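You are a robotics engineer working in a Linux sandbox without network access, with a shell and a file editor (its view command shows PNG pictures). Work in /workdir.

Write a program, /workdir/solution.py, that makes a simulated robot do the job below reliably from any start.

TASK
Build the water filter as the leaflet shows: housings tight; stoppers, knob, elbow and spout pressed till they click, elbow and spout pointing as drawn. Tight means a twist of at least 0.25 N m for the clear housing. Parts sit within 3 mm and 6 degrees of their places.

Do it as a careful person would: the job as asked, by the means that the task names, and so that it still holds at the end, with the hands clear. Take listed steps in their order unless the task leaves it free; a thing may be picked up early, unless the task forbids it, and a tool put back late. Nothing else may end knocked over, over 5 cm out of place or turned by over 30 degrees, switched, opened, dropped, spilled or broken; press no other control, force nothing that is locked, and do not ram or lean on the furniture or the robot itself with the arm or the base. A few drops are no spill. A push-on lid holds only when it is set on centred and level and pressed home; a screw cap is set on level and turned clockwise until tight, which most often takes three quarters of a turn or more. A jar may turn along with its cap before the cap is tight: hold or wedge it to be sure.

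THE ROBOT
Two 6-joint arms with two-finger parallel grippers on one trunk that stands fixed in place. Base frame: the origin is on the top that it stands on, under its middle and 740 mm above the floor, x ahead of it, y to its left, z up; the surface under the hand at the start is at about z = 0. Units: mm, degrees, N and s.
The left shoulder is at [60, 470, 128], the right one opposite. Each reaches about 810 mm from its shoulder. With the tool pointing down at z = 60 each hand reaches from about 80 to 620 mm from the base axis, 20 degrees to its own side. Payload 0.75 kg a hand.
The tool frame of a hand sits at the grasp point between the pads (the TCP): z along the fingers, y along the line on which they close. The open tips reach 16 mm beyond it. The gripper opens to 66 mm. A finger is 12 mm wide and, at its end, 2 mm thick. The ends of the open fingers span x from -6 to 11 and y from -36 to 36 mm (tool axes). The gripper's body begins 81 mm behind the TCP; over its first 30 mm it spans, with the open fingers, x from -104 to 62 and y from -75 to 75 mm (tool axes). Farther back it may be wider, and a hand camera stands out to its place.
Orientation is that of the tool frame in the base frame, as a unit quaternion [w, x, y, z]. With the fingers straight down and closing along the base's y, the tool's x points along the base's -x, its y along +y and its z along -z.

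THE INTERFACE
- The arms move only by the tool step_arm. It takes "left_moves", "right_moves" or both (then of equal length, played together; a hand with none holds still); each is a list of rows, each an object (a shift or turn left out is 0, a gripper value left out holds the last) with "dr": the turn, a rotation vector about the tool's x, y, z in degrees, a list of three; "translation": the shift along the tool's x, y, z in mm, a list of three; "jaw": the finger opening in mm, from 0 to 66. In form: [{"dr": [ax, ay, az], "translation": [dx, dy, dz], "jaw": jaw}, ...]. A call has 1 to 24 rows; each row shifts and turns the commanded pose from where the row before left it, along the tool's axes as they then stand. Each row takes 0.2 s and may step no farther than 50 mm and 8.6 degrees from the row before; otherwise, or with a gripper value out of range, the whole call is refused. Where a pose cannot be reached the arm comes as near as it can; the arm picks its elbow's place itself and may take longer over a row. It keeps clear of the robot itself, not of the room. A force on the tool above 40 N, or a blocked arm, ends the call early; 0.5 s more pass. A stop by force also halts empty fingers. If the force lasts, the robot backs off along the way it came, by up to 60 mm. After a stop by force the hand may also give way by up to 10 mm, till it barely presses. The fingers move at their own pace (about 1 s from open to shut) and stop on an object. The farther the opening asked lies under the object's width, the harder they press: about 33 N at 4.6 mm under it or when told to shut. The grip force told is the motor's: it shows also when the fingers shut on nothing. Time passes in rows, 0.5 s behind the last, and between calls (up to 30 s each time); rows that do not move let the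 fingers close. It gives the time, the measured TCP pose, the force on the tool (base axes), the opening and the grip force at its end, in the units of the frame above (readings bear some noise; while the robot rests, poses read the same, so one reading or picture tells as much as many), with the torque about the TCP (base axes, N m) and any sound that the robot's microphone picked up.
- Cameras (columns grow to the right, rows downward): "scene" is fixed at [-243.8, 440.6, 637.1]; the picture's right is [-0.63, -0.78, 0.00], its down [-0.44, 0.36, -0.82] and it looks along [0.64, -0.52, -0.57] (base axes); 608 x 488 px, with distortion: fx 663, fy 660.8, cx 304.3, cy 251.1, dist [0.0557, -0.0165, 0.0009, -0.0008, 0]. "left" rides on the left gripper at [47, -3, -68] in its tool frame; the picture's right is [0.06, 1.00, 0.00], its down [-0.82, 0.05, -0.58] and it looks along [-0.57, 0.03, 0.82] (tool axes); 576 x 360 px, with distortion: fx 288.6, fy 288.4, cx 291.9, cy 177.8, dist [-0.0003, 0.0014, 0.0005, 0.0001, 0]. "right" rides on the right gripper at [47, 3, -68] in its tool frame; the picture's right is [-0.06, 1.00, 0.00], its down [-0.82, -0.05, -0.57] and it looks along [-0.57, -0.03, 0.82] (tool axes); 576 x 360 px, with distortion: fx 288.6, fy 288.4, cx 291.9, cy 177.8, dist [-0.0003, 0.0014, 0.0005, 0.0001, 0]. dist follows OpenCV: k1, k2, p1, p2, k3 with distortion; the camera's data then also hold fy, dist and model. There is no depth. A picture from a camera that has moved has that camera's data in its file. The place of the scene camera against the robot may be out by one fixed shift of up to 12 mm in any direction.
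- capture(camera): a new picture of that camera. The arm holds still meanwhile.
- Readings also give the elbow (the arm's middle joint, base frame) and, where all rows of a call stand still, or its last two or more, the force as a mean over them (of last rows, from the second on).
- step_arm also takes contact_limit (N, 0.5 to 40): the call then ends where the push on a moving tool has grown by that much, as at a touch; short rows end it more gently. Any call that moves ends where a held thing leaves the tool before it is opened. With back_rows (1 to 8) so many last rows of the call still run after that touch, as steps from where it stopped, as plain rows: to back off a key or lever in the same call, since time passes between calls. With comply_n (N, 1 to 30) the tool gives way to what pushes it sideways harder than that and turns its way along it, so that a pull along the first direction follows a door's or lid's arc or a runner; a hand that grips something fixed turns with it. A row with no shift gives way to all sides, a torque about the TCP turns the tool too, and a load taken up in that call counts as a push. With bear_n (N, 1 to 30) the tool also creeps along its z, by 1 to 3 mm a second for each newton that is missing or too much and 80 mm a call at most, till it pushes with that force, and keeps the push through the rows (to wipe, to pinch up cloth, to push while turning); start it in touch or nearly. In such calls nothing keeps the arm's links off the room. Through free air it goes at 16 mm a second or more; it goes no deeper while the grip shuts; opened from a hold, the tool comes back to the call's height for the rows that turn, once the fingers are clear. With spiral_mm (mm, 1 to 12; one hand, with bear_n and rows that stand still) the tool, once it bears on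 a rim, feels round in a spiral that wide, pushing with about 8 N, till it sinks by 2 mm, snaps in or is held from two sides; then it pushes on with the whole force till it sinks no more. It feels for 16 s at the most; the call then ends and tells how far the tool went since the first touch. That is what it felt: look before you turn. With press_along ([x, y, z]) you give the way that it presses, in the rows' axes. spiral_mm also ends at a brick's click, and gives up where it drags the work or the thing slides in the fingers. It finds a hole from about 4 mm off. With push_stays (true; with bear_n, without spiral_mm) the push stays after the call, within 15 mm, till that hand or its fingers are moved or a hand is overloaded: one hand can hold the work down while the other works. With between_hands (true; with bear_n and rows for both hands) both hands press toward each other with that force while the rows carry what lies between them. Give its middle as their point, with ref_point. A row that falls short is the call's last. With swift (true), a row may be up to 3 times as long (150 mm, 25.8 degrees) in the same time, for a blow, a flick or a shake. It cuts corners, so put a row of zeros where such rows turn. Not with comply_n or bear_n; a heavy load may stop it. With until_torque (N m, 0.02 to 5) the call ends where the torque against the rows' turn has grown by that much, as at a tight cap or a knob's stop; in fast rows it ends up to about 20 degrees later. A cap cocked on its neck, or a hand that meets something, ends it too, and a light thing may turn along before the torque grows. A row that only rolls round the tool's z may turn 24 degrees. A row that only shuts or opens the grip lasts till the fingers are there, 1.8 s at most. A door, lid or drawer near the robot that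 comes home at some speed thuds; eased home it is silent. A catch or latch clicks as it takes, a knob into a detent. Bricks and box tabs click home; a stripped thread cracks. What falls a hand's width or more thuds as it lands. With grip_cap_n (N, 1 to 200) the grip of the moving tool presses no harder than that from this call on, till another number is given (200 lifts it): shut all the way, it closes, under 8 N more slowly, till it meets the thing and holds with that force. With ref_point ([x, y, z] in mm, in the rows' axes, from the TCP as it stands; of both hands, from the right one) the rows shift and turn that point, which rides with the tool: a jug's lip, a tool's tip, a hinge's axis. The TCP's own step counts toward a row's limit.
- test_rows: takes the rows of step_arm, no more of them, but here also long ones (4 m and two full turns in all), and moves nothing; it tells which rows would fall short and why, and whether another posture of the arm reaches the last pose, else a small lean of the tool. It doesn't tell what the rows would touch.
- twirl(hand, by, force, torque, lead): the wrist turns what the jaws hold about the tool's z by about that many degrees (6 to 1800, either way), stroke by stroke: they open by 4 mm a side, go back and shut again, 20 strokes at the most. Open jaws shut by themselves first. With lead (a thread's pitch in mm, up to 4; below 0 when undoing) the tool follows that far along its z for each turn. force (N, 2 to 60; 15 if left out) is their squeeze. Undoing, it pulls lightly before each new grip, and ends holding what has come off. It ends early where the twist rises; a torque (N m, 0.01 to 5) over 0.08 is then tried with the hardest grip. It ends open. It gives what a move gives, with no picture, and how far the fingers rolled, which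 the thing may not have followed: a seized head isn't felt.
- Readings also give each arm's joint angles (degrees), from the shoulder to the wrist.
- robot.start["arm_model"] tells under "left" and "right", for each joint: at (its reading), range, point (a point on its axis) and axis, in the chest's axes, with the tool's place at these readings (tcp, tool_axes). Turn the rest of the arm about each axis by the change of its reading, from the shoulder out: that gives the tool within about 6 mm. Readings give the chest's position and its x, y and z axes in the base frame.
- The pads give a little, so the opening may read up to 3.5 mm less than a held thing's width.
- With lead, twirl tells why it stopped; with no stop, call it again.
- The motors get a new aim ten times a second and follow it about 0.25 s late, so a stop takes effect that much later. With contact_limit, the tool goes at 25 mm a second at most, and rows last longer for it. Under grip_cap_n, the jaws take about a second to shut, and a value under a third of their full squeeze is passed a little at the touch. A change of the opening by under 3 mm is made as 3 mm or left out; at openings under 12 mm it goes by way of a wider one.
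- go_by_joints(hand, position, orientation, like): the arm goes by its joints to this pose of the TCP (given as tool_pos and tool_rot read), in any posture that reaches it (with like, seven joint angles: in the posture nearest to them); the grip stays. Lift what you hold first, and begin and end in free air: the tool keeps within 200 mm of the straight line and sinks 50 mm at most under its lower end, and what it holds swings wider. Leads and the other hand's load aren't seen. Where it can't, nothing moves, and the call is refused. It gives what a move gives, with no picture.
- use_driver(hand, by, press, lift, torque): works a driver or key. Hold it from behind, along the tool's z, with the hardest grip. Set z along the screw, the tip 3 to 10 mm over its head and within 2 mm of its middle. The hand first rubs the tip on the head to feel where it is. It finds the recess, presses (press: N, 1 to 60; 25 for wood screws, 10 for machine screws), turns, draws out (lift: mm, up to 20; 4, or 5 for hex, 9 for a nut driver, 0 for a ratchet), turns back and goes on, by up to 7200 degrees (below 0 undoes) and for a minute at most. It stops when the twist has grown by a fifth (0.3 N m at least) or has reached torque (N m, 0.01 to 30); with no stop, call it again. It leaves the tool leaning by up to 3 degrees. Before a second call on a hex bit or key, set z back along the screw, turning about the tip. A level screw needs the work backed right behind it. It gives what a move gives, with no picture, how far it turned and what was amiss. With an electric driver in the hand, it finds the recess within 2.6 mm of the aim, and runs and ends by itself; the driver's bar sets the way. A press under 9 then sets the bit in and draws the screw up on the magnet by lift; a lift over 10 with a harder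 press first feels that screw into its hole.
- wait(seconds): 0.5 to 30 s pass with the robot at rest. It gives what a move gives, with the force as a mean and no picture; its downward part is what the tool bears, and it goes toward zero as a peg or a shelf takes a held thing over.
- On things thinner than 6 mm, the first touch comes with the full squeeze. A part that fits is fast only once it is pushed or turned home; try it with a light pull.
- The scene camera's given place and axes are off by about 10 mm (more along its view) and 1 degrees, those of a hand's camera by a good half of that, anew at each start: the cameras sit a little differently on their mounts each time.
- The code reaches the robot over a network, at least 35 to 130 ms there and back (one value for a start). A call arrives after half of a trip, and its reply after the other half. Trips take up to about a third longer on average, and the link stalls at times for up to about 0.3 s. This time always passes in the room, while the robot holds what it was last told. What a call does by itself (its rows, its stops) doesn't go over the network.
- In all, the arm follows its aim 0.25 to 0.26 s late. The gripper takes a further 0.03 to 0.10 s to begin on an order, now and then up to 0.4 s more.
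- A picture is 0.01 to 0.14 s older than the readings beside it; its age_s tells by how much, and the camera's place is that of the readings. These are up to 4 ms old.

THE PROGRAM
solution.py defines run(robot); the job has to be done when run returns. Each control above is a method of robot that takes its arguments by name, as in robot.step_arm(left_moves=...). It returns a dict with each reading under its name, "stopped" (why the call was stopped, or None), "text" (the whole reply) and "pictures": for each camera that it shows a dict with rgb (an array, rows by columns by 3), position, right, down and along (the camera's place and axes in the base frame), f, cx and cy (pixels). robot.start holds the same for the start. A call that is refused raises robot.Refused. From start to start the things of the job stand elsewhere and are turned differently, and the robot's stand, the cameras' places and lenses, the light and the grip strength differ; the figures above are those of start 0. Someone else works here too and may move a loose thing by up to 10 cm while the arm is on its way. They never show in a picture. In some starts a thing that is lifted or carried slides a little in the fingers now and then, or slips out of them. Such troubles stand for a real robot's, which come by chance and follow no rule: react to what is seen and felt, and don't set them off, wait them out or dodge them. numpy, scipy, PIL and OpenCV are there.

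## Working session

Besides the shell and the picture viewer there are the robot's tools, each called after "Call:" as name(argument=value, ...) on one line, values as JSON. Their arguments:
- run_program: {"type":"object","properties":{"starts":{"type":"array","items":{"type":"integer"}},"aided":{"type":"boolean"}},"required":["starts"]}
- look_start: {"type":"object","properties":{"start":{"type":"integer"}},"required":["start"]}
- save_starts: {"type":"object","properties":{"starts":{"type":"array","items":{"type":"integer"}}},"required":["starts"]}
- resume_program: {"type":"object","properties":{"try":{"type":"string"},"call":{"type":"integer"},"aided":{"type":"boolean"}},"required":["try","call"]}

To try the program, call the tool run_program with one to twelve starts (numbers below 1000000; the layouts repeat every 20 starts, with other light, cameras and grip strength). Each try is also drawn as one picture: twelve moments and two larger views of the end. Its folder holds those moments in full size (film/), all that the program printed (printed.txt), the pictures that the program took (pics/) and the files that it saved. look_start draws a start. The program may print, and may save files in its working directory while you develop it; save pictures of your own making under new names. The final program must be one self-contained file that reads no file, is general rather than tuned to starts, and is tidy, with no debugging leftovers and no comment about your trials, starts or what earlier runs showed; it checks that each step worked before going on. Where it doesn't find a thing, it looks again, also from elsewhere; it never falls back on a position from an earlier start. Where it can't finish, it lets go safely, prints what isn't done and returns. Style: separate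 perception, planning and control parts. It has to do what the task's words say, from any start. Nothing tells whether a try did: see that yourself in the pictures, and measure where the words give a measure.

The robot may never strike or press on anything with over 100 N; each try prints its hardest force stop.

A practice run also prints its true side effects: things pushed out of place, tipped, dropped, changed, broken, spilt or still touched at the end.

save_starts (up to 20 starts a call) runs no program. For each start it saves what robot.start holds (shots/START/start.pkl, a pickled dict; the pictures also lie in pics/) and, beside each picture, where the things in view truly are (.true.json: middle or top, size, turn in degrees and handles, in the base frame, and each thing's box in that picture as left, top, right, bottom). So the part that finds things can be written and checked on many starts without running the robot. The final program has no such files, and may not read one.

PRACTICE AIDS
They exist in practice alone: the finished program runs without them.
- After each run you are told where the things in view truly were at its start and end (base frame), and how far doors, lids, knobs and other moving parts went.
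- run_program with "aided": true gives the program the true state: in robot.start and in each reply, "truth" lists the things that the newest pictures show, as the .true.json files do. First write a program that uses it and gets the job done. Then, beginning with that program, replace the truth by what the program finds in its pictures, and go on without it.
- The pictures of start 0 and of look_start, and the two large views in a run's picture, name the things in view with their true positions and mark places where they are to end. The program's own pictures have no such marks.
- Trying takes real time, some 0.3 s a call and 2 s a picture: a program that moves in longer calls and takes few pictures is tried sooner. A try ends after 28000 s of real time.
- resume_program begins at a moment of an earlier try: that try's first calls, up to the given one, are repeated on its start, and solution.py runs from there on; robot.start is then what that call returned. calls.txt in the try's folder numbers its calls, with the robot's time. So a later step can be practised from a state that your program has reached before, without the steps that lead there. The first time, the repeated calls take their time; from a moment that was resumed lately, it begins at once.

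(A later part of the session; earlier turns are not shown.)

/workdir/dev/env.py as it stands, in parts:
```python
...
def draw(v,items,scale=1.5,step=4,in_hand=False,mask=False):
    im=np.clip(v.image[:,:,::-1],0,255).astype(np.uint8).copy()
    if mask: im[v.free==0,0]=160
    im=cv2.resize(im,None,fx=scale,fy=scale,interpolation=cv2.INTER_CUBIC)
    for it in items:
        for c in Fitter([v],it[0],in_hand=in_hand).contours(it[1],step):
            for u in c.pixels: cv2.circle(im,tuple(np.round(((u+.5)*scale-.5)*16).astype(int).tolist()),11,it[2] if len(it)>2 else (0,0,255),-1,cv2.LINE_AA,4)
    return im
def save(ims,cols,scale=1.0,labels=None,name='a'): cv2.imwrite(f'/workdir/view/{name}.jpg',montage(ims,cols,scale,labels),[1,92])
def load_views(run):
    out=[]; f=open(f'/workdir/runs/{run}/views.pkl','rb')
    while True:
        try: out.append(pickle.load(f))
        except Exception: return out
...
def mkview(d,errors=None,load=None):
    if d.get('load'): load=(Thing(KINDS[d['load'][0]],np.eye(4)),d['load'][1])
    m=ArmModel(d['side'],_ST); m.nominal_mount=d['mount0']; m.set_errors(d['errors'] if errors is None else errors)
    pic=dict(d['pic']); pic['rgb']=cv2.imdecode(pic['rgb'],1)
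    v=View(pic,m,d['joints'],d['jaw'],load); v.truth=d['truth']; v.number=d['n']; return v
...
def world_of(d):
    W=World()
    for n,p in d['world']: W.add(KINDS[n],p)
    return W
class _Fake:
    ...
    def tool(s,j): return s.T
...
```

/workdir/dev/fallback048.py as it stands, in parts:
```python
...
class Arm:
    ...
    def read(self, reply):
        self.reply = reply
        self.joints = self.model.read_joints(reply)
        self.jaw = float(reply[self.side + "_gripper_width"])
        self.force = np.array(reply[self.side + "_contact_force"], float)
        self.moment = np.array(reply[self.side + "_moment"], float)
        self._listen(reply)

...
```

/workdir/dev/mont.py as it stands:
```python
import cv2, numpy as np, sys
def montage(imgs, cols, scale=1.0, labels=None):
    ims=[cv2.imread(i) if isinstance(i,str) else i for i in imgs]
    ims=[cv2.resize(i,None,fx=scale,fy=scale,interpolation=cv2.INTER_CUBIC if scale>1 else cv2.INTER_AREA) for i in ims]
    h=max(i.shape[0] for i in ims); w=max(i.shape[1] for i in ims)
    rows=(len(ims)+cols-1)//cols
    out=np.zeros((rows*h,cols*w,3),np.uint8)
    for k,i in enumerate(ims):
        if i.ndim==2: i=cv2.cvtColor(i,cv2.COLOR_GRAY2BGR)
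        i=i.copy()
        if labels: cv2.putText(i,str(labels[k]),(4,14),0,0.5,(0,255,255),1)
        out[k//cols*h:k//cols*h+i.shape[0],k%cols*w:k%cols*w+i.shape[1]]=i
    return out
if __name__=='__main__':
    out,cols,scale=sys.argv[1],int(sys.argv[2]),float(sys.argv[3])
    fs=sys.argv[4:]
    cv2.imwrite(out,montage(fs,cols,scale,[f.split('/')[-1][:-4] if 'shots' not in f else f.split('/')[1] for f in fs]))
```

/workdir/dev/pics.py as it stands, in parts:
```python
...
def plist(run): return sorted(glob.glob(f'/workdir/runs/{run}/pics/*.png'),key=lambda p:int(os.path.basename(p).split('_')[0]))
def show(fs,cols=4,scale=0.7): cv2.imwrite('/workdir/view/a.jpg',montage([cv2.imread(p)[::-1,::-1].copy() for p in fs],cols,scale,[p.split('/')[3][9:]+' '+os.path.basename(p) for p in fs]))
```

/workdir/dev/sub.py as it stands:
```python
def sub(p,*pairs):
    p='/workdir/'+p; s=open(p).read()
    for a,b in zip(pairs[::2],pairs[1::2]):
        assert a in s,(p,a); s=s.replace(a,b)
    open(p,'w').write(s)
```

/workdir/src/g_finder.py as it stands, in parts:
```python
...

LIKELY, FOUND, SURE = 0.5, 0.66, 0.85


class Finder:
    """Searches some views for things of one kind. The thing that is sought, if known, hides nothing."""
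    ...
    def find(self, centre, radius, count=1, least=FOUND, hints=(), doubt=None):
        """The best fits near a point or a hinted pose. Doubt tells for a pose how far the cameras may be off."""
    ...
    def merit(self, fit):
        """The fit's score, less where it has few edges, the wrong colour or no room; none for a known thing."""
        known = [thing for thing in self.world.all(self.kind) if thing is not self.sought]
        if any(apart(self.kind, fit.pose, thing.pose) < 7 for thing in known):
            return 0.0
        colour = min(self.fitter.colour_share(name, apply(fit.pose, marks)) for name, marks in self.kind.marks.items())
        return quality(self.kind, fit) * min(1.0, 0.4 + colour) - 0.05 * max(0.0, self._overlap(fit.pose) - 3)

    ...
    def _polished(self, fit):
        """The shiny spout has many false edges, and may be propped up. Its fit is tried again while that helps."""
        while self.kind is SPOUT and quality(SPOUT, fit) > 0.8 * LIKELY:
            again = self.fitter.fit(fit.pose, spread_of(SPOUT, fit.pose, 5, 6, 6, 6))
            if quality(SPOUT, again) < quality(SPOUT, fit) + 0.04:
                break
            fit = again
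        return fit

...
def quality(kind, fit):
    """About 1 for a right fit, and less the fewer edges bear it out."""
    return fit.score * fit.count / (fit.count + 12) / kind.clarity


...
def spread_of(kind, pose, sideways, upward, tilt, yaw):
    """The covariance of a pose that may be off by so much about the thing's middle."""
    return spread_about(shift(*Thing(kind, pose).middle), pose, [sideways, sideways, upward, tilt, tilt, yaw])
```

```bash
cd /workdir && awk -F'[][]' '$2>=565 && $2<=860' runs/050_start199/log.txt | grep -v "bear" | cut -c1-230; ls runs/048_start199/pics | wc -l; cat dev/pics.py dev/show.py
```

```text
[566]   windup 1099 True [-24, 49]
[566]   stroke right 330.0 lean 0 free [10 10  8  7  3  4  8  8  9  1  8  7  6  4]
[568] SCREWED 1098.76
[568] MOVE drip catcher [ 261.6 -450.5   14. ] y-109 t0 right w46 lean-10 cost8.7 -> [259.3 -47.3  35. ] d0.0,8.0 944s
[573]   track v59 q0.57 n300 [2.7 2.9 1.5] [ 0.7 -0.1 -0.5]
[573] FAILURE Failure('the drip catcher has moved') ['_bring', 'take', '_grip']
[581]   find v62 r30 drip catcher ['0.83  [ 269.7 -412.2   14.1] y-109 t0']
[581] EXAMINE True drip catcher [ 269.7 -412.2   14.1] y-109 t0 TRUE [ 269. -399.   14.] y71.0 t0
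[581] MOVE drip catcher [ 269.7 -412.2   14.1] y-109 t0 right w46 lean0 cost9.6 -> [259.3 -47.3  35. ] d0.0,8.0 960s
[584]   track v63 q1.11 n267 [ 0.1 -0.1 -0.2] [ 0.2 -0.   0. ]
[588]   grip jaw 44.9 30.8 off [-0.5  0.   0.2] TRUE [ 270. -400.   14.] y71.0 t0
[593]   inhand v64 q1.03 n388 [ 0.  -0.   0.1] [-0.1 -0.4  0.1]
[593]   socket 0.59 n246 [-0.4 -0.9  0.6] [-0.  0.  0.]
[601]   inhand v65 q1.09 n375 [-0.5 -0.1 -0.1] [-0.5  2.1 -0.1]
[601]   lower BLOCKED [0.6 0.2 5.3] f [ 2.8  4.1 11.4]
[603]   inhand v66 q1.07 n375 [-0.1 -0.  -0.1] [ 0.1  0.3 -0.1]
[603]   socket 0.58 n256 [-0.3 -0.   0.2] [0. 0. 0.]
[612]   inhand v67 q1.09 n371 [-0.3 -0.1 -0.1] [-0.1  1.1 -0.2]
[612]   lower BLOCKED [0.2 0.8 6.6] f [ 0.1 -0.9  8. ]
[614]   inhand v68 q1.08 n370 [-0.  0.  0.] [ 0.1  0.1 -0.1]
[614]   socket 0.60 n253 [-0.1  0.2  0.2] [ 0. -0.  0.]
[622]   inhand v69 q1.07 n355 [-0.2  0.1  0.1] [-0.6  1.6  0. ]
[622]   lower BLOCKED [1.  0.5 5.7] f [1.9 2.8 9.2]
[624]   inhand v70 q1.04 n356 [-0.4 -0.3 -0.3] [-0.1  0.9 -0.4]
[624]   socket 0.62 n263 [-0.   0.   0.3] [ 0. -0.  0.]
[634]   inhand v71 q1.08 n355 [-0.1 -0.  -0.1] [ 0.1  0.3 -0.1]
[634]   lower BLOCKED [-0.3  0.6  6.9] f [1.6 6.3 9.9]
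[636]   inhand v72 q1.03 n355 [-0.  0. -0.] [ 0.1  0.1 -0. ]
[636]   socket 0.61 n248 [-0.2  0.1  0.2] [ 0. -0.  0.]
[646]   inhand v73 q1.02 n352 [-0.1 -0.  -0. ] [-0.1  0.4 -0. ]
[646]   lower BLOCKED [0.3 1.1 7.1] f [-0.6 -4.7  8.1]
[648]   inhand v74 q1.04 n348 [-0.4 -0.3 -0.4] [ 0.2  1.1 -0.6]
[648]   socket 0.55 n244 [0.1 0.1 0.2] [0. 0. 0.]
[658]   inhand v75 q1.07 n341 [-0.   0.3  0.4] [-0.3  0.8  0.2]
[658]   lower BLOCKED [0.9 0.1 7.2] f [ 2.7  5.  11.8]
[659] FAILURE Stopped('the drip catcher does not go in') ['_bring', 'put']
[665]   inhand v76 q0.98 n342 [ 0.  -0.  -0.1] [ 0.1 -0.1  0. ]
[671]   lower ok [0.3 0.1 0.1] f [-0.9 -0.5 12.1]
[675]   track v77 q1.04 n268 [ 0.1  0.1 -0.4] [ 0.1  0.2 -0.2]
[675]   put drip catcher [ 330.2 -229.9    9.8] y150 t0 sure TRUE [ 338. -238.   10.] y-31.0 t0
[675] MOVE drip catcher [ 330.2 -229.9    9.8] y150 t0 right w46 lean10 cost9.8 -> [258.2 -47.9  35. ] d0.0,8.0 1056s
[678]   track v78 q0.69 n421 [-0.5  0.2  0.6] [0.  0.  0.1]
[683]   grip jaw 44.9 30.8 off [ 0.3 -0.1 -0. ] TRUE [ 338. -238.   10.] y-31.0 t0
[689]   inhand v79 q1.02 n440 [-6.7 -1.9 -0.3] [-0.   0.  -0.1]
[689]   socket 0.77 n402 [1.6 0.4 0.5] [ 0.1 -0.  -0.3]
[702]   inhand v80 q1.34 n407 [-7.3 -1.7  0.2] [-0.1  1.8 -0.1]
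[702]   lower BLOCKED [-7.3 -1.9  5.8] f [ 2.3  4.8 10.3]
[704]   inhand v81 q1.30 n407 [-0.  0.  0.] [0.  0.1 0. ]
[704]   socket 0.80 n459 [ 0.6 -0.   0.3] [0.1 0.1 0.1]
[711]   lower ok [ 0.2 -0.4  0.2] f [-0.5 -1.6 11.6]
[715]   track v82 q1.32 n341 [ 0. -1. -0.] [-0.  -0.1  0. ]
[715]   put drip catcher [260.  -47.1  42.1] y-165 t0 sure TRUE [258. -48.  42.] y-165.0 t0
[715] MOVE knob [ 301.1 -338.1   12.8] y-180 t0 right w29.5 lean-10 cost7.0 -> [339.6 -26.5  37.6] d8.0,12.0 1102s
[720]   track v83 q1.01 n127 [ 0.7 -0.1  1.1] [0.3 0.  0. ]
[724]   grip jaw 28.9 30.7 off [0.2 0.  1.3] TRUE [ 297. -339.   13.] y123.0 t0
[729]   inhand v84 q0.88 n162 [ 0.2 -0.2 -0.5] [0.6 0.5 0. ]
[729]   socket 0.73 n185 [-0.6  0.2 -0. ] [-0.  0.  0.]
[738]   lower ok [-0.  -0.3  1.6] f [-4.4 -6.5 11.7]
[740] << heard: snap
[744]   track v85 q1.13 n139 [-0.5 -1.   0.8] [ 0. -0. -0.]
[744]   put knob [338.6 -27.2  47.2] y-45 t0 sure TRUE [336. -28.  46.] y168.0 t0
[752]   find v88 r30 elbow ['0.90  [ 402.9 -338.8   13. ] y-93 t90']
[752] EXAMINE True elbow [ 402.9 -338.8   13. ] y-93 t90 TRUE [ 398. -341.   12.] y-93.0 t90
[759]   find v91 r30 right tray ['1.10  [ 352.9 -448.3    6.8] y-180 t0']
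[759] EXAMINE True right tray [ 352.9 -448.3    6.5] y-180 t0 
[759] MOVE elbow [ 402.9 -338.8   13. ] y-93 t90 right w36 lean-20 cost39.1 -> [99.9  8.9  9. ] d4.0,0.0 1162s
[762]   track v92 q0.95 n238 [ 0.3 -0.6  0.5] [-0.1 -0.6 -0.4]
[768]   grip jaw 35.9 31.3 off [ 0.3 -0.   1. ] TRUE [ 398. -341.   12.] y-93.0 t90
[774]   inhand v93 q1.00 n285 [-0.7 -0.1 -0.5] [ 7.1  4.7 -0.4]
[774] FAILURE NoWay('the elbow has shifted too far in the fingers') ['_bring', 'put', '_aim']
[778]   inhand v94 q0.81 n280 [ 0.1 -0.   0. ] [ 0.2  0.  -0.2]
[786]   lower ok [-0.1  1.3  1.3] f [0.9 2.2 9.9]
[790]   track v95 q1.02 n243 [-2.6  1.6  1.6] [ 3.2 -3.   1.5]
[790]   put elbow [ 120. -200.    9.] y0 t90 UNSURE TRUE [ 116. -199.    8.] y1.0 t90
[801]   find v98 r30 elbow ['0.90  [ 118. -199.    9.] y1 t90']
[801] EXAMINE True elbow [ 118. -199.    9.] y1 t90 TRUE [ 116. -199.    8.] y1.0 t90
[809]   find v101 r30 right tray ['1.10  [ 353.1 -448.4    6.8] y-180 t0']
[809] EXAMINE True right tray [ 353.1 -448.4    6.5] y-180 t0 
[809] MOVE elbow [ 118. -199.    9.] y1 t90 right w35 lean-50 cost27.3 -> [ 347.5 -378.4    5. ] d0.0,16.0 1270s
[813]   track v102 q0.95 n179 [0.3 1.3 0.3] [-1.3 -4.2  0.5]
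[821] << stopped in row 1 (right hand): the force on the tool passed its limit at 44 N (the readings are from after the stop); the commanded pose is now the measured one
[821] FAILURE Stopped('the right arm stopped: stopped in row 1 (right hand): the force on the tool passed its limit at 44 N (the readings are from after the stop); the commanded pose is now the measured one') ['_bring', 'take', '_
[831]   find v105 r30 right tray ['1.08  [ 352.8 -448.4    6.7] y-180 t0']
[831] EXAMINE True right tray [ 352.8 -448.4    6.5] y-180 t0 
[831] MOVE elbow [ 118.5 -197.8    9. ] y1 t89 right w35 lean-70 cost32.7 -> [118.9 195.1   9. ] d0.0,0.0 1322s
[835]   track v106 q1.12 n215 [ 0.1 -0.8  0. ] [-0.1 -0.1  0. ]
[839]   grip jaw 33.5 30.9 off [0.2 0.  0.4] TRUE [ 116. -199.    8.] y1.0 t90
[846]   inhand v107 q0.99 n216 [ 0.1 -0.1 -0.2] [-0.4  0.   0. ]
[854]   lower ok [ 1.  -1.6  2. ] f [-2.3 -5.6  8.3]
[858]   track v108 q0.99 n216 [ 0.8 -0.7  1.2] [ 0.2 -0.4  1.1]
[858]   put elbow [121.2 174.3  10.1] y31 t90 sure TRUE [122. 174.   8.] y30.0 t90
[858] MOVE elbow [121.2 174.3  10.1] y31 t90 right w35 lean-40 cost23.5 -> [ 347.4 -378.4    5. ] d0.0,16.0 1372s
832
import cv2,glob,sys,os
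sys.path.insert(0,'/workdir/dev')
from mont import montage
def plist(run): return sorted(glob.glob(f'/workdir/runs/{run}/pics/*.png'),key=lambda p:int(os.path.basename(p).split('_')[0]))
def show(fs,cols=4,scale=0.7): cv2.imwrite('/workdir/view/a.jpg',montage([cv2.imread(p)[::-1,::-1].copy() for p in fs],cols,scale,[p.split('/')[3][9:]+' '+os.path.basename(p) for p in fs]))
exec(open('/workdir/dev/env.py').read())
D=load_views(sys.argv[1]); ns=[int(a) for a in sys.argv[4:]] or range(len(D)); ims=[]
for n in ns:
    d=D[n]; v=mkview(d); ims.append(draw(v,[(KINDS[d['load'][0]].solids,v.tool@d['load'][1])] if d['load'] else [],float(sys.argv[3]),5,True))
save(ims,int(sys.argv[2]),1,[f"{n} {D[n]['tag']}" for n in ns])
```

```bash
cd /workdir && cat src/c_parts.py src/k_arm.py src/l_rig.py
```

```text
# =============================================================================
# The kit: the shape of each part about its own foot, and where it belongs.
# =============================================================================

def post(x, y, low, high, radius, shows="abs", **options):
    return Cylinder((x, y, low), (x, y, high), radius, shows, **options)


def ridge(start, end, low, high, radius, shows="s"):
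    """A low wall with a rounded top, along x or y."""
    return [Box((*np.subtract(start, radius), low), (*np.add(end, radius), high - radius), "", hides=False),
            Cylinder((*start, high - radius), (*end, high - radius), radius, shows, hides=False)]


def fence(middle, half, low, high, radius, corner=0.0, shows="s"):
    (x0, y0), (x1, y1) = np.subtract(middle, half), np.add(middle, half)
    sides = [((x0 + corner, y), (x1 - corner, y)) for y in (y0, y1)]
    sides += [((x, y0 + corner), (x, y1 - corner)) for x in (x0, x1)]
    return [solid for start, end in sides for solid in ridge(start, end, low, high, radius, shows)]


def on_axis(*heights):
    return [(0, 0, z) for z in heights]


class Pinch:
    """A way to take a part between the pads, told in a frame on the part.

    The pads meet the frame's z axis, depth beyond the TCP, and reach down to the height tip. They
    close along its y turned by one of the yaws, and the hand may lean about that line. Where they
    don't grip, they close only to the width. Where they steer, a pad on a flat face keeps the part from rolling.
    """

    def __init__(self, width, tip, depth, frame=np.eye(4), yaws=(0,), leans=range(-90, 91, 10), cost=0.0,
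                 play=6.0, grips=True, presses=True, steers=False):
        self.width, self.tip, self.depth, self.frame = width, tip, depth, frame
        self.yaws, self.leans, self.cost, self.opening = yaws, leans, cost, width + 2 * play
        self.grips, self.presses, self.steers = grips, presses, steers


class Kind:
    """A sort of thing. Turned about its z by a multiple of symmetry it is the same (0: by any angle).

    Rests are its poses on a level floor and perches those on a rack or neck. Marks are the points where it shows
    each colour, and clarity is the share of its edges that a picture shows. It is held with the force grip and
    let go at the height drop, or in the pose slant to its seat where the hand needs that to pass the housings.
    """

    def __init__(self, name, solids, symmetry=0, pinches=(), rests=(), perches=(), marks=None, clarity=0.8,
                 clicks=False, grip=200.0, drop=0.0, slant=np.eye(4)):
        self.name, self.solids, self.symmetry = name, solids, symmetry
        self.pinches, self.clicks, self.grip, self.drop, self.slant = pinches, clicks, grip, drop, slant
        self.rests, self.perches = list(rests), list(perches)
        self.marks, self.clarity = marks or {"any": on_axis(0)}, clarity
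        self.skin = np.vstack([solid.skin() for solid in solids])
        self.bounds = Box(self.skin.min(0) - 5, self.skin.max(0) + 5)
        self.twins = np.array([turn(z=angle) for angle in range(0, 360, symmetry or 15)])


TRAY_TOP = 4.0
TRAY_HALF = np.array([138.5, 128.5])
BASE_HALF = np.array([150.0, 75.0])
DECK = 32.0
NECK_TOP = 48.0
NECKS = [(-95.0, 35.0), (0.0, 35.0), (95.0, 35.0)]
INLET, VALVE, FRAME, OUTLET = [(x, -44.0) for x in (-118.0, -52.0, 30.0, 118.0)]
RING_RACKS = [(-82.0, y, 10.8) for y in (-84.0, 0.0, 84.0)]
ELBOW_RACK, SPOUT_RACK = (-5.0, 70.0, 5.0), (12.0, -91.0, 7.0)

STANDING = np.eye(4)
TRAY_SOLIDS = [Box((-140, -130, -9), (140, 130, 2), "", hides=False)] + fence((0, 0), TRAY_HALF, 0, 11.5, 1.6, 8)
SPOUT_LINE = ([(0.0, 0.0, z) for z in np.arange(44.0, 104.0, 3.0)]
              + [(44 - 44 * np.cos(a), 0.0, 104 + 44 * np.sin(a)) for a in np.linspace(0, np.pi, 47)]
              + [(88.0, 0.0, 101.0), (88.0, 0.0, 98.0)])

BASE = Kind(
    "base", [Box((*-BASE_HALF, 2), (*BASE_HALF, DECK), "tu", soft=3.0)]
    + [post(*neck, DECK, NECK_TOP, 21, soft=1.9) for neck in NECKS]
    + [post(*neck, NECK_TOP, 65, 5, "bs", soft=2.5) for neck in NECKS]
    + [post(*INLET, DECK, 44.5, 11, "absB", bore=5), post(*VALVE, DECK, 36.3, 12.1),
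       post(*VALVE, 36.3, 47, 3.5, ""), post(*OUTLET, DECK, 50.5, 13, "bB", bore=6.6)]
    + fence(FRAME, (38.2, 26.2), DECK, 38, 1.8, shows=""), 360, rests=[STANDING])
LEFT_TRAY = Kind(
    "left tray", TRAY_SOLIDS + [solid for x, y, z in RING_RACKS for side in (-12, 12)
                                for solid in ridge((x - 30, y + side), (x + 30, y + side), 2, z, 2)],
    360, rests=[STANDING], clarity=0.62)
RIGHT_TRAY = Kind(
    "right tray", TRAY_SOLIDS + [post(*ELBOW_RACK[:2], TRAY_TOP, 18, 11, "absB", bore=5),
                                 post(*SPOUT_RACK[:2], TRAY_TOP, 22, 12, "abs")],
    360, rests=[STANDING], clarity=0.62)
RING = Kind(
    "ring", [post(0, 0, 0.4, 4.6, 26, "absAB", bore=21.5, is_open=True)],
    pinches=[Pinch(52, 0.3, 13, leans=(-10, 0, 10), cost=1.0), Pinch(52, -2.5, 12, leans=range(-50, 51, 10))],
    rests=[STANDING], perches=[shift(z=NECK_TOP - DECK)],
    marks={"blue": [apply(turn(z=angle), (23.7, 0, 2.5)) for angle in range(0, 360, 45)]}, grip=16.0, drop=7.0)
CARTRIDGES = [Kind(
    colour + " cartridge", [post(0, 0, 0, 5, 16.9, "as"), post(0, 0, 5, 89.4, 16.3, "absB", bore=6.5)],
    pinches=[Pinch(33, 52, 8)], rests=[STANDING, shift(z=16.6) @ turn(y=90)],
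    marks={colour: on_axis(15, 30, 45, 60)}, clarity=clarity)
    for colour, clarity in (("white", 0.64), ("black", 0.72), ("orange", 0.75))]
STOPPER = Kind(
    "stopper", [post(0, 0, 0, 8, 4.8, "as"), post(0, 0, 8, 17.9, 11.9, "abs", soft=1.0)],
    pinches=[Pinch(23.5, 10.5, 12),
             Pinch(23.5, 1, 12, shift(z=17.9) @ turn(y=180), leans=range(-60, 61, 10), cost=1.0, presses=False)],
    rests=[STANDING, shift(z=11.9) @ turn(y=90), shift(z=3.2) @ turn(y=44), shift(z=17.9) @ turn(y=180)],
    marks={"green": grid_of((-5, 5), (-5, 5), [13])}, clicks=True)
HOUSING = Kind(
    "housing", [post(0, 0, 0, 14, 25.9, "as"), post(0, 0, 14, 116.5, 24.2, "as"),
                post(0, 0, 116.5, 120.3, 25.7), post(0, 0, 120.3, 136, 17.8)],
    pinches=[Pinch(50.5, 92, 8, play=5.0)], rests=[STANDING, shift(z=25.8) @ turn(y=90)],
    marks={"white": grid_of((-8, 8), (-8, 8), [130])}, clarity=0.58)
CATCHER = Kind(
    "drip catcher", [Box((-35.2, -23.2, 0), (35.2, 23.2, 20.2), soft=2.0),
                     Lines([((x, -13, 20.3), (x, 13, 20.3)) for x in (-21.1, -14.05, 0, 14.05, 21.1)])], 180,
    pinches=[Pinch(46, 9, 10, shift(x), leans=range(-50, 51, 10), cost=abs(x) / 20) for x in (0, -10, 8, -20, 15)],
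    rests=[STANDING], marks={"grey": grid_of((-24, 0, 24), (-12, 12), [10])}, clarity=0.68,
    slant=shift(z=3) @ turn(x=8))
KNOB = Kind(
    "knob", [post(0, 0, 0, 17.6, 14.7, glossy=True)],
    pinches=[Pinch(29.5, 4, 10)], rests=[STANDING, shift(z=14.8) @ turn(y=90)],
    marks={"grey": grid_of((-6, 6), (-6, 6), [9])}, clicks=True)
ELBOW = Kind(
    "elbow", [post(0, 0, 0, 13, 4.5, "as"), post(0, 0, 13, 36, 9, soft=1.5),
              Cylinder((0, 0, 26.5), (22, 0, 26.5), 7.5, "bs"), Cylinder((22, 0, 26.5), (26, 0, 26.5), 6.3)], 360,
    pinches=[Pinch(18, 18, 9, yaws=(0, 180), leans=range(-50, 51, 5)),
             Pinch(35, 21, 11.5, shift(8.5), (90, 270), cost=0.3, play=4.5, steers=True),
             Pinch(18, 28, 13, yaws=(-15, 15, 165, 195), leans=range(-50, 51, 5), cost=1.5),
             Pinch(15, 21, 10, shift(17), (0, 180), range(-20, 21, 5), cost=1.5, presses=False)]
    + [Pinch(width, -5, 10, shift(x, 0, z) @ turn(x=side), (0, 180), (-20, 0, 20), cost=0.5, play=4.5, presses=False)
       for width, x, z in ((15, 20, 26.5), (36, 0, 18)) for side in (-90, 90)],
    rests=[shift(z=9) @ turn(x=90), shift(z=9) @ turn(x=-90)], perches=[shift(z=1)],
    marks={"blue": [(24.5, 0, 26.5)], "white": on_axis(17, 24, 31) + [(12, 0, 26.5)]}, clarity=0.6, clicks=True)
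SPOUT = Kind(
    "spout", [post(0, 0, 0, 17, 6, "as"), post(0, 0, 17, 42.3, 10), Pipe(SPOUT_LINE, 4.5),
              post(88, 0, 87, 97, 5.5, "s")], 360,
    pinches=[Pinch(9, tip, 9, yaws=yaws, leans=range(0, 71, 10), cost=cost + poor_sight, presses=not cost)
             for tip, cost in ((46, 0.0), (64, 4.0))
             for yaws, poor_sight in ((range(-110, 111, 10), 0.0), (range(120, 241, 20), 1.5))]
    + [Pinch(20, 24, 9, yaws=range(0, 360, 30), cost=4.0, presses=False)],
    rests=[shift(z=8) @ turn(x=92), shift(z=8) @ turn(x=-92)], perches=[shift(z=1)],
    marks={"any": SPOUT_LINE[::12]}, clarity=0.56, clicks=True)
ARCH_PINCHES = [Pinch(9, -8, 8, shift(44, 0, 104) @ turn(y=30) @ shift(z=44) @ turn(x=side), (0, 180),
                      range(-70, 71, 10), cost=abs(side) / 30, play=10.0, presses=False) for side in range(-40, 41, 20)]

# The leaflet, step by step: kinds of parts and their seats in the frame of the base.
STEPS = [[(RING, shift(*neck, DECK)) for neck in NECKS],
         [(kind, shift(*neck, 48.7)) for kind, neck in zip(CARTRIDGES, NECKS)],
         [(STOPPER, shift(*neck, 131.3)) for neck in NECKS],
         [(HOUSING, shift(*neck, 46.0)) for neck in NECKS],
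         [(CATCHER, shift(*FRAME, DECK)), (KNOB, shift(*VALVE, 37.6)), (ELBOW, shift(*INLET, 32.5) @ turn(z=180))],
         [(SPOUT, shift(*OUTLET, 34.3) @ turn(z=180))]]
PARTS = [kind for step in STEPS for kind, _ in step]
THREAD_PITCH, THREAD_LENGTH = 3.0, 9.3
TRAYS = [LEFT_TRAY, RIGHT_TRAY]
RACKS = {RING: (LEFT_TRAY, RING_RACKS), ELBOW: (RIGHT_TRAY, [ELBOW_RACK]), SPOUT: (RIGHT_TRAY, [SPOUT_RACK])}
SPARE_RACKS = {ELBOW: (BASE, [(*OUTLET, 37.0)]), SPOUT: (BASE, [(*OUTLET, 38.0)])}


# =============================================================================
# Control, part one: moving one soft arm to true poses.
# =============================================================================

JOINT_STIFFNESS = np.radians([150.0, 350.0, 250.0, 40.0, 55.0, 12.0])
JAW_OPEN = 66.0
BORNE = 22.0


class Stopped(Failure):
    """A motion did not get to its end."""


class Stiff(Stopped):
    """A turn ended because the twist against it grew."""


class Arm:
    """Sends rows to one arm, keeps track of what it was told and closes the loop on its readings."""

    def __init__(self, robot, side):
        self.robot, self.side = robot, side
        self.model = ArmModel(side, robot.start)
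        self.work, self.held, self.hold = None, None, None
        self.sag = np.zeros(6)
        self.read(robot.start)
        self._forget_command()

    def read(self, reply):
        self.reply = reply
        self.joints = self.model.read_joints(reply)
        self.jaw = float(reply[self.side + "_gripper_width"])
        self.force = np.array(reply[self.side + "_contact_force"], float)
        self.moment = np.array(reply[self.side + "_moment"], float)
        self._listen(reply)

    def _listen(self, reply):
        """A click at any moment tells that the part that this arm works on has gone home."""
        heard = " ".join(line for line in reply.get("text", "").splitlines() if line.startswith("heard"))
        if self.work and self.work.kind.clicks and ("snap" in heard or "click" in heard):
            self.work.clicked = True

    def _forget_command(self):
        self.command = self.model.nominal_tool(self.joints)
        self.goal, self.leaning = self.joints.copy(), np.zeros(6)

    @property
    def aim(self):
        return solve_chain(self.model.nominal_root, self.command)

    @property
    def play(self):
        """How far friction lets each joint lag; at the shoulder it grows with the reach."""
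        reach = length(self.model.links(self.goal)[4][:2, 3] - self.model.root[:2, 3])
        return np.array([0.09, 0.0014 * reach, 0.27, 0.06, 0.08, 0.06])

    @property
    def tool(self):
        return self.model.tool(self.joints)

    @property
    def in_hand(self):
        """The pose of the held part in the tool frame."""
        return inverse(self.hold.tool)

    @property
    def balls(self):
        """The hand and what it holds, for keeping clear of things."""
        load = [as_balls(apply(self.in_hand, self.held.kind.skin), 2.0)] if self.held else []
        return np.vstack([hand_balls(self.jaw)] + load)

    def joints_for(self, poses):
        joints = self.model.joints_for(poses)
        if not reachable(joints, 5.0).all():
            raise NoWay(f"the {self.side} arm cannot reach the pose")
        return joints

    def look(self):
        reply = self.robot.capture(camera=self.side)
        self._listen(reply)
        load = self.held and (self.held, self.in_hand)
        return View(reply["pictures"][self.side], self.model, self.joints, self.jaw, load)

    def send(self, rows, **options):
        for first in range(0, len(rows), 24):
            self.read(self.robot.step_arm(**{self.side + "_moves": rows[first:first + 24]}, **options))
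            stopped = self.reply["stopped"] or ("out of reach" if "out of reach" in self.reply["text"] else None)
            if stopped:
                self._forget_command()
                if "torque grew" in stopped:
                    raise Stiff(stopped)
                self.sag = np.zeros(6)
            if self.held and ("left the tool" in self.reply["text"] or self.jaw < 0.4 * self.hold.pinch.width):
                thing, self.held = self.held, None
                thing.pose = self.tool @ self.in_hand
                thing.pose[2, 3] -= apply(thing.pose, thing.kind.skin)[:, 2].min()
                raise Lost(thing)
            if stopped:
                raise Stopped(f"the {self.side} arm stopped: {stopped}")

    def drive(self, aims, step, least=1, **options):
        """Leads the command through these joint angles. The robot takes rows to a tenth."""
        aims, rows = np.clip(aims, np.maximum(self.model.limits[:, 0], JOINTS_LOW - 6), self.model.limits[:, 1]), []
        for here, there in zip([self.aim, *aims], aims):
            probe = self.model.nominal_tool(np.linspace(here, there, 7))
            moves = np.array([to_vector(inverse(a) @ b) for a, b in zip(probe, probe[1:])])
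            count = 6 * max(length(moves[:, :3]).max() / step, length(moves[:, 3:]).max() / min(7.8, step))
            for pose in self.model.nominal_tool(np.linspace(here, there, max(least, int(np.ceil(count))) + 1)[1:]):
                move = np.round(to_vector(inverse(self.command) @ pose), 1)
                self.command = self.command @ from_vector(move)
                rows.append({"translation": move[:3].tolist(), "dr": move[3:].tolist()})
        self.send(rows, **options)

    def follow(self, path, step=35.0, learn=0.6, **options):
        """Goes through joint angles, leading each joint by its sag and play, and learns the sag."""
        aims, last = [], self.joints
        for goal in path:
            self.leaning = np.clip(self.leaning + (goal - last) / 0.12, -1, 1)
            aims.append(goal + self.sag + self.play * self.leaning)
            self.goal = last = goal
        self.drive(aims, step, **options)
        self.sag += learn * np.clip(self.goal - self.joints, -1.5, 1.5)

    def glide(self, pose, step=15.0, learn=0.6):
        """Goes to a true pose in a straight line."""
        start = self.model.tool(self.goal)
        move = to_vector(inverse(start) @ pose)
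        count = max(1, int(np.ceil(max(length(move[:3]) / (0.9 * step), length(move[3:]) / 6.5))))
        poses = np.array([blend(start, pose, (k + 1) / count) for k in range(count)])
        self.follow(self.joints_for(poses), step, learn)

    def bear(self, pose, force, point=(0, 0, 0)):
        """Holds a pose while this point of the tool frame pushes with a force, given in base axes."""
        self.goal = self.joints_for(pose)
        levers = np.degrees(joint_motions(self.model.links(self.goal), shift(*apply(pose, point)))[:3]) / 1000
        strain = levers.T @ force / JOINT_STIFFNESS
        self.leaning = np.clip(self.leaning + strain / 0.2, -1, 1)
        self.drive([self.goal + self.sag + self.play * self.leaning + strain], 4.0, 2)

    def ease(self):
        """Stops pushing, and stays where the hand is."""
        with contextlib.suppress(Stopped, NoWay):
            self.bear(self.tool, np.zeros(3))

    def settle(self, pose, point=(0, 0, 0), sideways=0.6, upward=1.5, tries=6):
        """Corrects until this point of the tool frame rests where the pose puts it, or something bears the hand."""
        for _ in range(tries):
            miss = apply(pose, point) - apply(self.tool, point)
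            if length(miss[:2]) < sideways and abs(miss[2]) < upward and length(turn_of(inverse(pose) @ self.tool)) < 1:
                break
            self.glide(pose)
            if self.force[2] > BORNE:
                break

    def set_jaw(self, opening, force=None):
        for _ in range(3):
            with contextlib.suppress(Stopped):
                return self.send([{"jaw": float(opening)}], **({} if force is None else {"grip_cap_n": force}))
        raise Stopped(f"the {self.side} hand's fingers are held up")


PARKED = np.array([0.0, -25.0, 85.0, 0.0, 105.0, 0.0])


class Rig:
    """Both arms among the things on the table. One works while the other is parked."""

    def __init__(self, robot):
        self.arms = {side: Arm(robot, side) for side in ("left", "right")}
        self.models = [arm.model for arm in self.arms.values()]
        self.world = World()
        self.still = None

    def use(self, side):
        """Parks the other arm and gives this one."""
        for arm in self.arms.values():
            if arm.side != side and arm is not self.still:
                self.park(arm)
        return self.arms[side]

    @contextlib.contextmanager
    def holding_still(self, arm):
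        """Lets the other arm move round this one, and parks it afterwards."""
        self.still, self.world.still_arms = arm, [arm_as_thing(arm.model, arm.joints)]
        for other in self.arms.values():
            other.work = arm.work
        try:
            yield
            self.use(arm.side)
        finally:
            self.still, self.world.still_arms = None, []

    def park(self, arm):
        if np.abs(arm.goal - PARKED).max() > 1:
            self.travel(arm, PARKED)

    def travel(self, arm, joints):
        for stop in Router(self.world, arm.model, arm.balls, arm.held).route(arm.goal, joints):
            arm.follow([stop], 40.0)

    def approach(self, arm, tool, opening):
        """Brings the hand to a pose with its fingers this far apart; it travels with the narrower opening."""
        if opening < arm.jaw - 2:
            arm.set_jaw(opening)
        self.travel(arm, arm.joints_for(tool))
        if opening > arm.jaw + 1:
            arm.set_jaw(opening)

    def views_of(self, target, distance):
        """Pictures of one or more points from three sides, by the nearest empty hand that can see them."""
        empty = [arm for arm in self.arms.values() if not arm.held]
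        for arm in sorted(empty, key=lambda arm: abs(length(target - arm.model.root[:3, 3]).mean() - 350)):
            views = []
            for wish in ((0, 20, 50), (30, 0, 0), (0, -20, -50)):
                with contextlib.suppress(NoWay):
                    views.append(self.look_at(arm.side, target, (distance, *wish)))
            if len(views) > 1:
                return views
        return []

    def look_at(self, side, target, wish):
        arm = self.use(side)
        hand = np.vstack([arm.balls, hand_balls(JAW_OPEN)])
        with contextlib.suppress(Stopped):
            self.travel(arm, vantage(self.world, arm.model, hand, np.atleast_2d(target), wish, arm.held))
        if arm.jaw < JAW_OPEN - 4 and not arm.held:
            arm.set_jaw(JAW_OPEN)
        return arm.look()
```

```bash
cd /workdir && cat > /tmp/a.py <<'E'
exec(open('/workdir/dev/env.py').read())
V=load_views('050_start199'); ims=[]
for n in (59,60,61,62,63,64,78,80):
    d=V[n]; v=mkview(d); W=world_of(V[max(n,63)])
    if d['load']: it=[(CATCHER.solids,v.tool@d['load'][1])]
    else: it=[(CATCHER.solids,W.all(CATCHER)[0].pose)]
    ims.append(draw(v,it,1.2,in_hand=True))
save(ims,2,1.0)
E
python3 /tmp/a.py
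```

```text
(no output)
```

View /workdir/view/a.jpg

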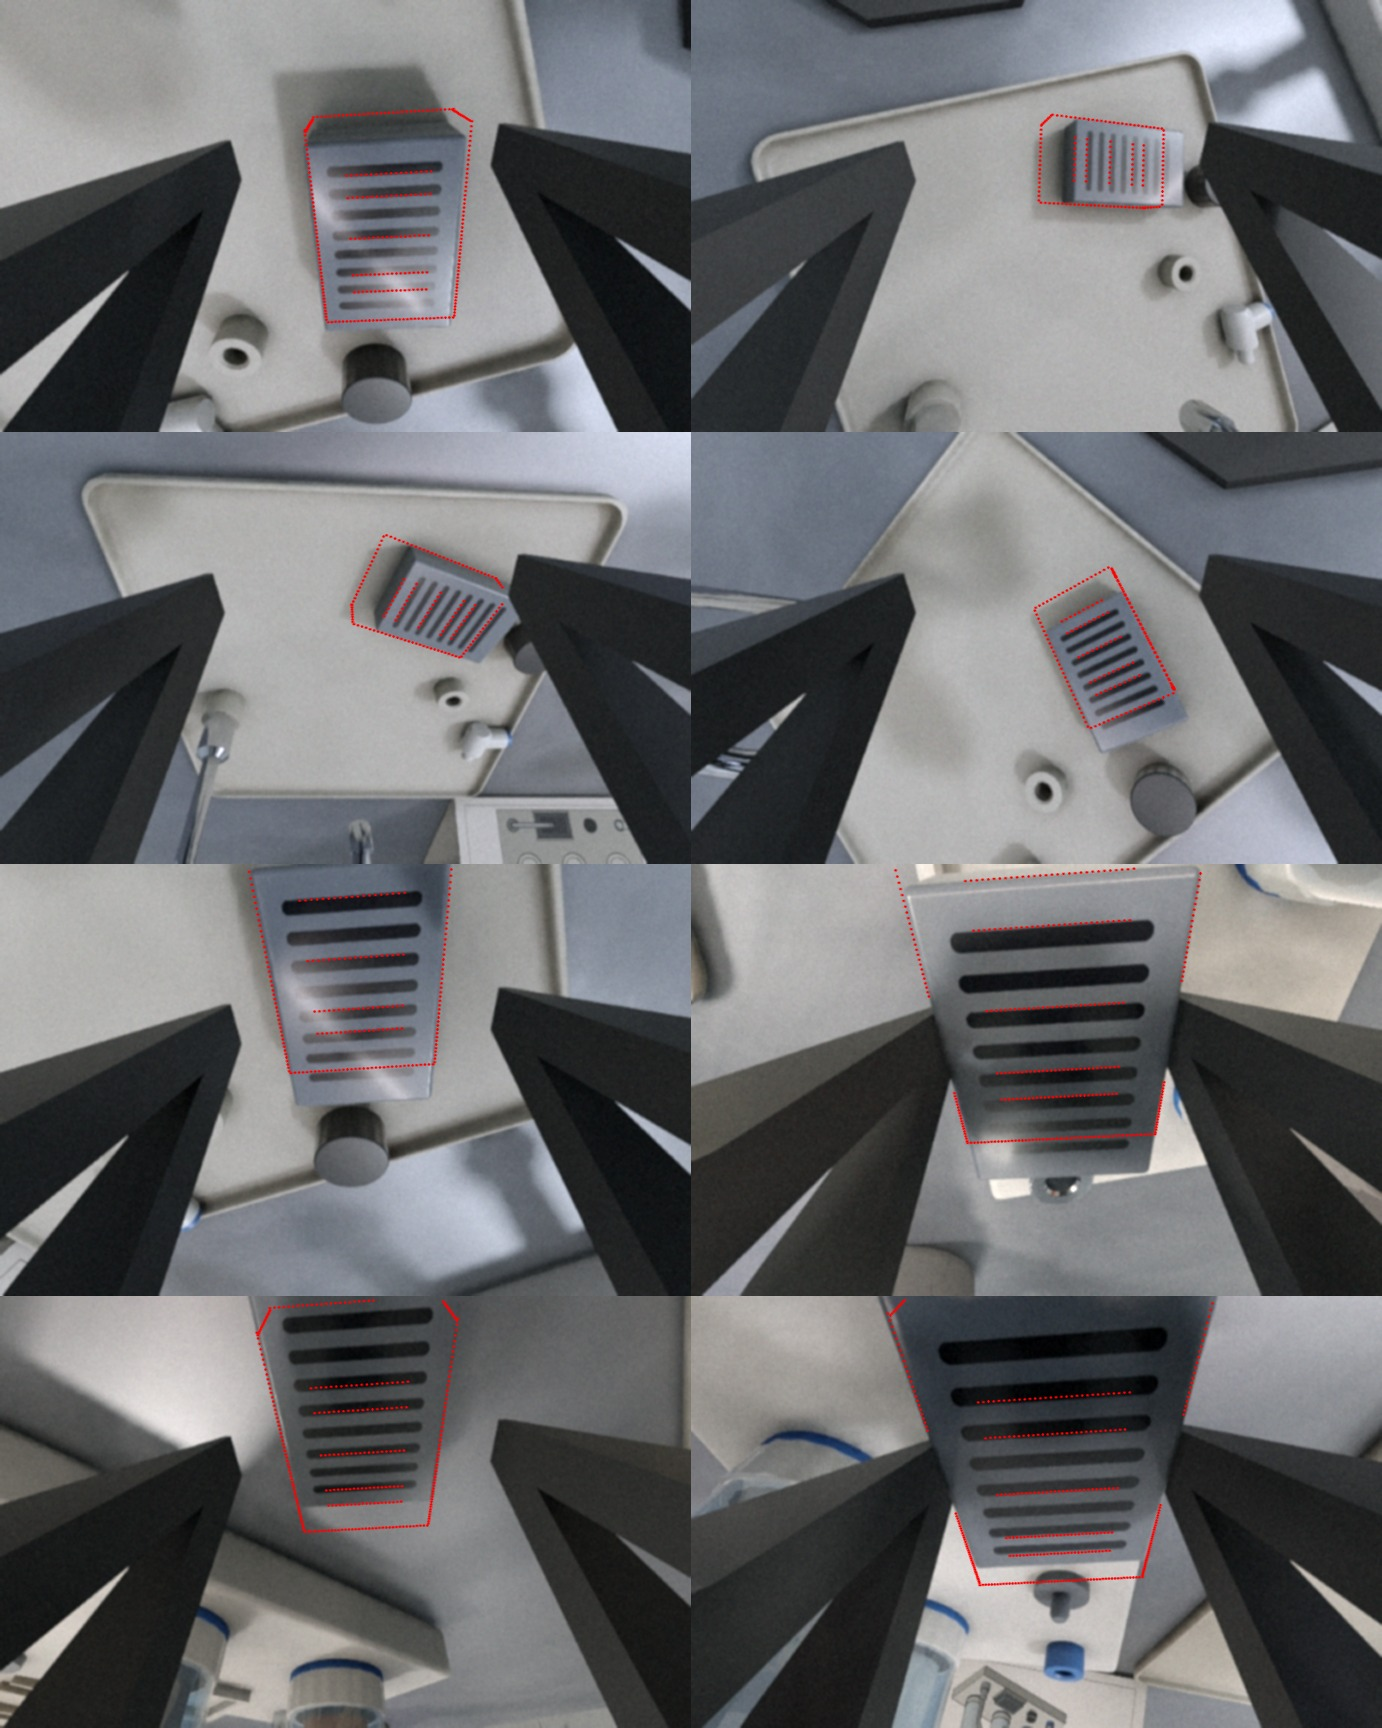

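```bash
cd /workdir && cat > /tmp/e.py <<'E'
exec(open('/workdir/dev/sub.py').read())
sub('src/g_finder.py','''        """The shiny spout has many false edges, and may be propped up. Its fit is tried again while that helps."""
        while self.kind is SPOUT and quality(SPOUT, fit) > 0.8 * LIKELY:
            again = self.fitter.fit(fit.pose, spread_of(SPOUT, fit.pose, 5, 6, 6, 6))
            if quality(SPOUT, again) < quality(SPOUT, fit) + 0.04:
                break
''','''        """The spout's gleams and the catcher's slots make wrong poses fit. They are tried again while that helps."""
        while self.kind in MISLEADING and quality(self.kind, fit) > 0.8 * LIKELY:
            again = self.fitter.fit(fit.pose, spread_of(self.kind, fit.pose, *MISLEADING[self.kind]))
            if quality(self.kind, again) < quality(self.kind, fit) + 0.04:
                break
''','''LIKELY, FOUND, SURE = 0.5, 0.66, 0.85
''','''LIKELY, FOUND, SURE = 0.5, 0.66, 0.85
MISLEADING = {SPOUT: (5, 6, 6, 6), CATCHER: (9, 0.5, 0.5, 1)}
''')
E
python3 /tmp/e.py; cat > /tmp/a.py <<'E'
exec(open('/workdir/dev/env.py').read())
V=load_views('050_start199')
W=world_of(V[60]); t=W.all(CATCHER)[0]; vs=[mkview(V[n]) for n in (60,61,62)]
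F=Finder(W,CATCHER,vs,t); t0=time.time(); r=F.find(t.middle,30,hints=[t.pose]); print([(F.merit(f),f.pose[:3,3]) for f in r],time.time()-t0)
exec(open('/workdir/dev/pics.py').read())
P=plist('048_start199'); P=[p for p in P if 225<=int(os.path.basename(p).split('_')[0])<=460]
print([os.path.basename(p) for p in P]); show(P[:24],4,0.7)
E
python3 /tmp/a.py; sed -n 255,330p runs/048_start199/calls.txt | cut -c1-150
```

```text
[(1.1446621976324394, array([ 274.23, -398.95,    3.94]))] 3.504568576812744
['229_left.png', '233_left.png', '243_left.png', '261_left.png', '267_right.png', '273_left.png', '275_left.png', '277_left.png', '279_left.png', '281_left.png', '283_left.png', '287_left.png', '296_left.png', '313_left.png', '316_left.png', '325_left.png', '335_left.png', '337_left.png', '347_left.png', '362_left.png', '368_right.png', '370_right.png', '372_right.png', '376_right.png', '386_right.png', '404_right.png', '407_right.png', '422_right.png', '425_right.png', '441_right.png', '443_right.png', '458_right.png', '460_right.png']
255 421.2 s step_arm
256 422.0 s step_arm
257 422.8 s step_arm
258 423.8 s step_arm
259 424.9 s step_arm
260 430.1 s step_arm
261 431.1 s step_arm
262 431.2 s capture
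263 432.2 s step_arm
264 433.0 s step_arm
265 433.8 s step_arm
266 434.6 s step_arm
267 435.3 s step_arm
268 436.1 s step_arm
269 436.9 s step_arm
270 438.7 s step_arm
271 439.7 s step_arm
272 440.8 s step_arm
273 442.4 s step_arm
274 443.6 s step_arm
275 446.6 s step_arm
276 447.5 s step_arm
277 449.3 s step_arm
278 449.4 s capture
279 452.0 s step_arm
280 457.0 s step_arm
281 457.1 s capture
282 457.9 s step_arm
283 459.1 s step_arm
284 459.9 s step_arm
285 460.9 s step_arm
286 462.2 s step_arm
287 467.5 s step_arm
288 468.7 s step_arm
289 468.8 s capture
290 470.1 s step_arm
291 470.9 s step_arm
292 471.7 s step_arm
293 472.4 s step_arm
294 473.2 s step_arm
295 474.0 s step_arm
296 475.2 s step_arm
297 476.2 s step_arm
298 477.1 s step_arm
299 477.2 s capture
300 478.8 s step_arm
301 478.9 s capture
302 480.1 s step_arm
303 480.8 s step_arm
304 481.6 s step_arm
305 482.4 s step_arm
306 483.2 s step_arm
307 484.0 s step_arm
308 485.1 s step_arm
309 486.1 s step_arm
310 487.1 s step_arm
311 487.2 s capture
312 488.4 s step_arm
313 489.8 s step_arm
314 490.9 s step_arm
315 492.1 s step_arm
316 493.1 s step_arm
317 494.4 s step_arm
318 498.8 s step_arm
319 503.2 s step_arm
320 508.0 s step_arm
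321 511.9 s step_arm
322 512.9 s step_arm
323 514.1 s step_arm
324 515.6 s step_arm
325 515.7 s capture
326 521.2 s step_arm
327 522.8 s step_arm
328 525.6 s step_arm
329 526.8 s step_arm
330 526.9 s capture
```

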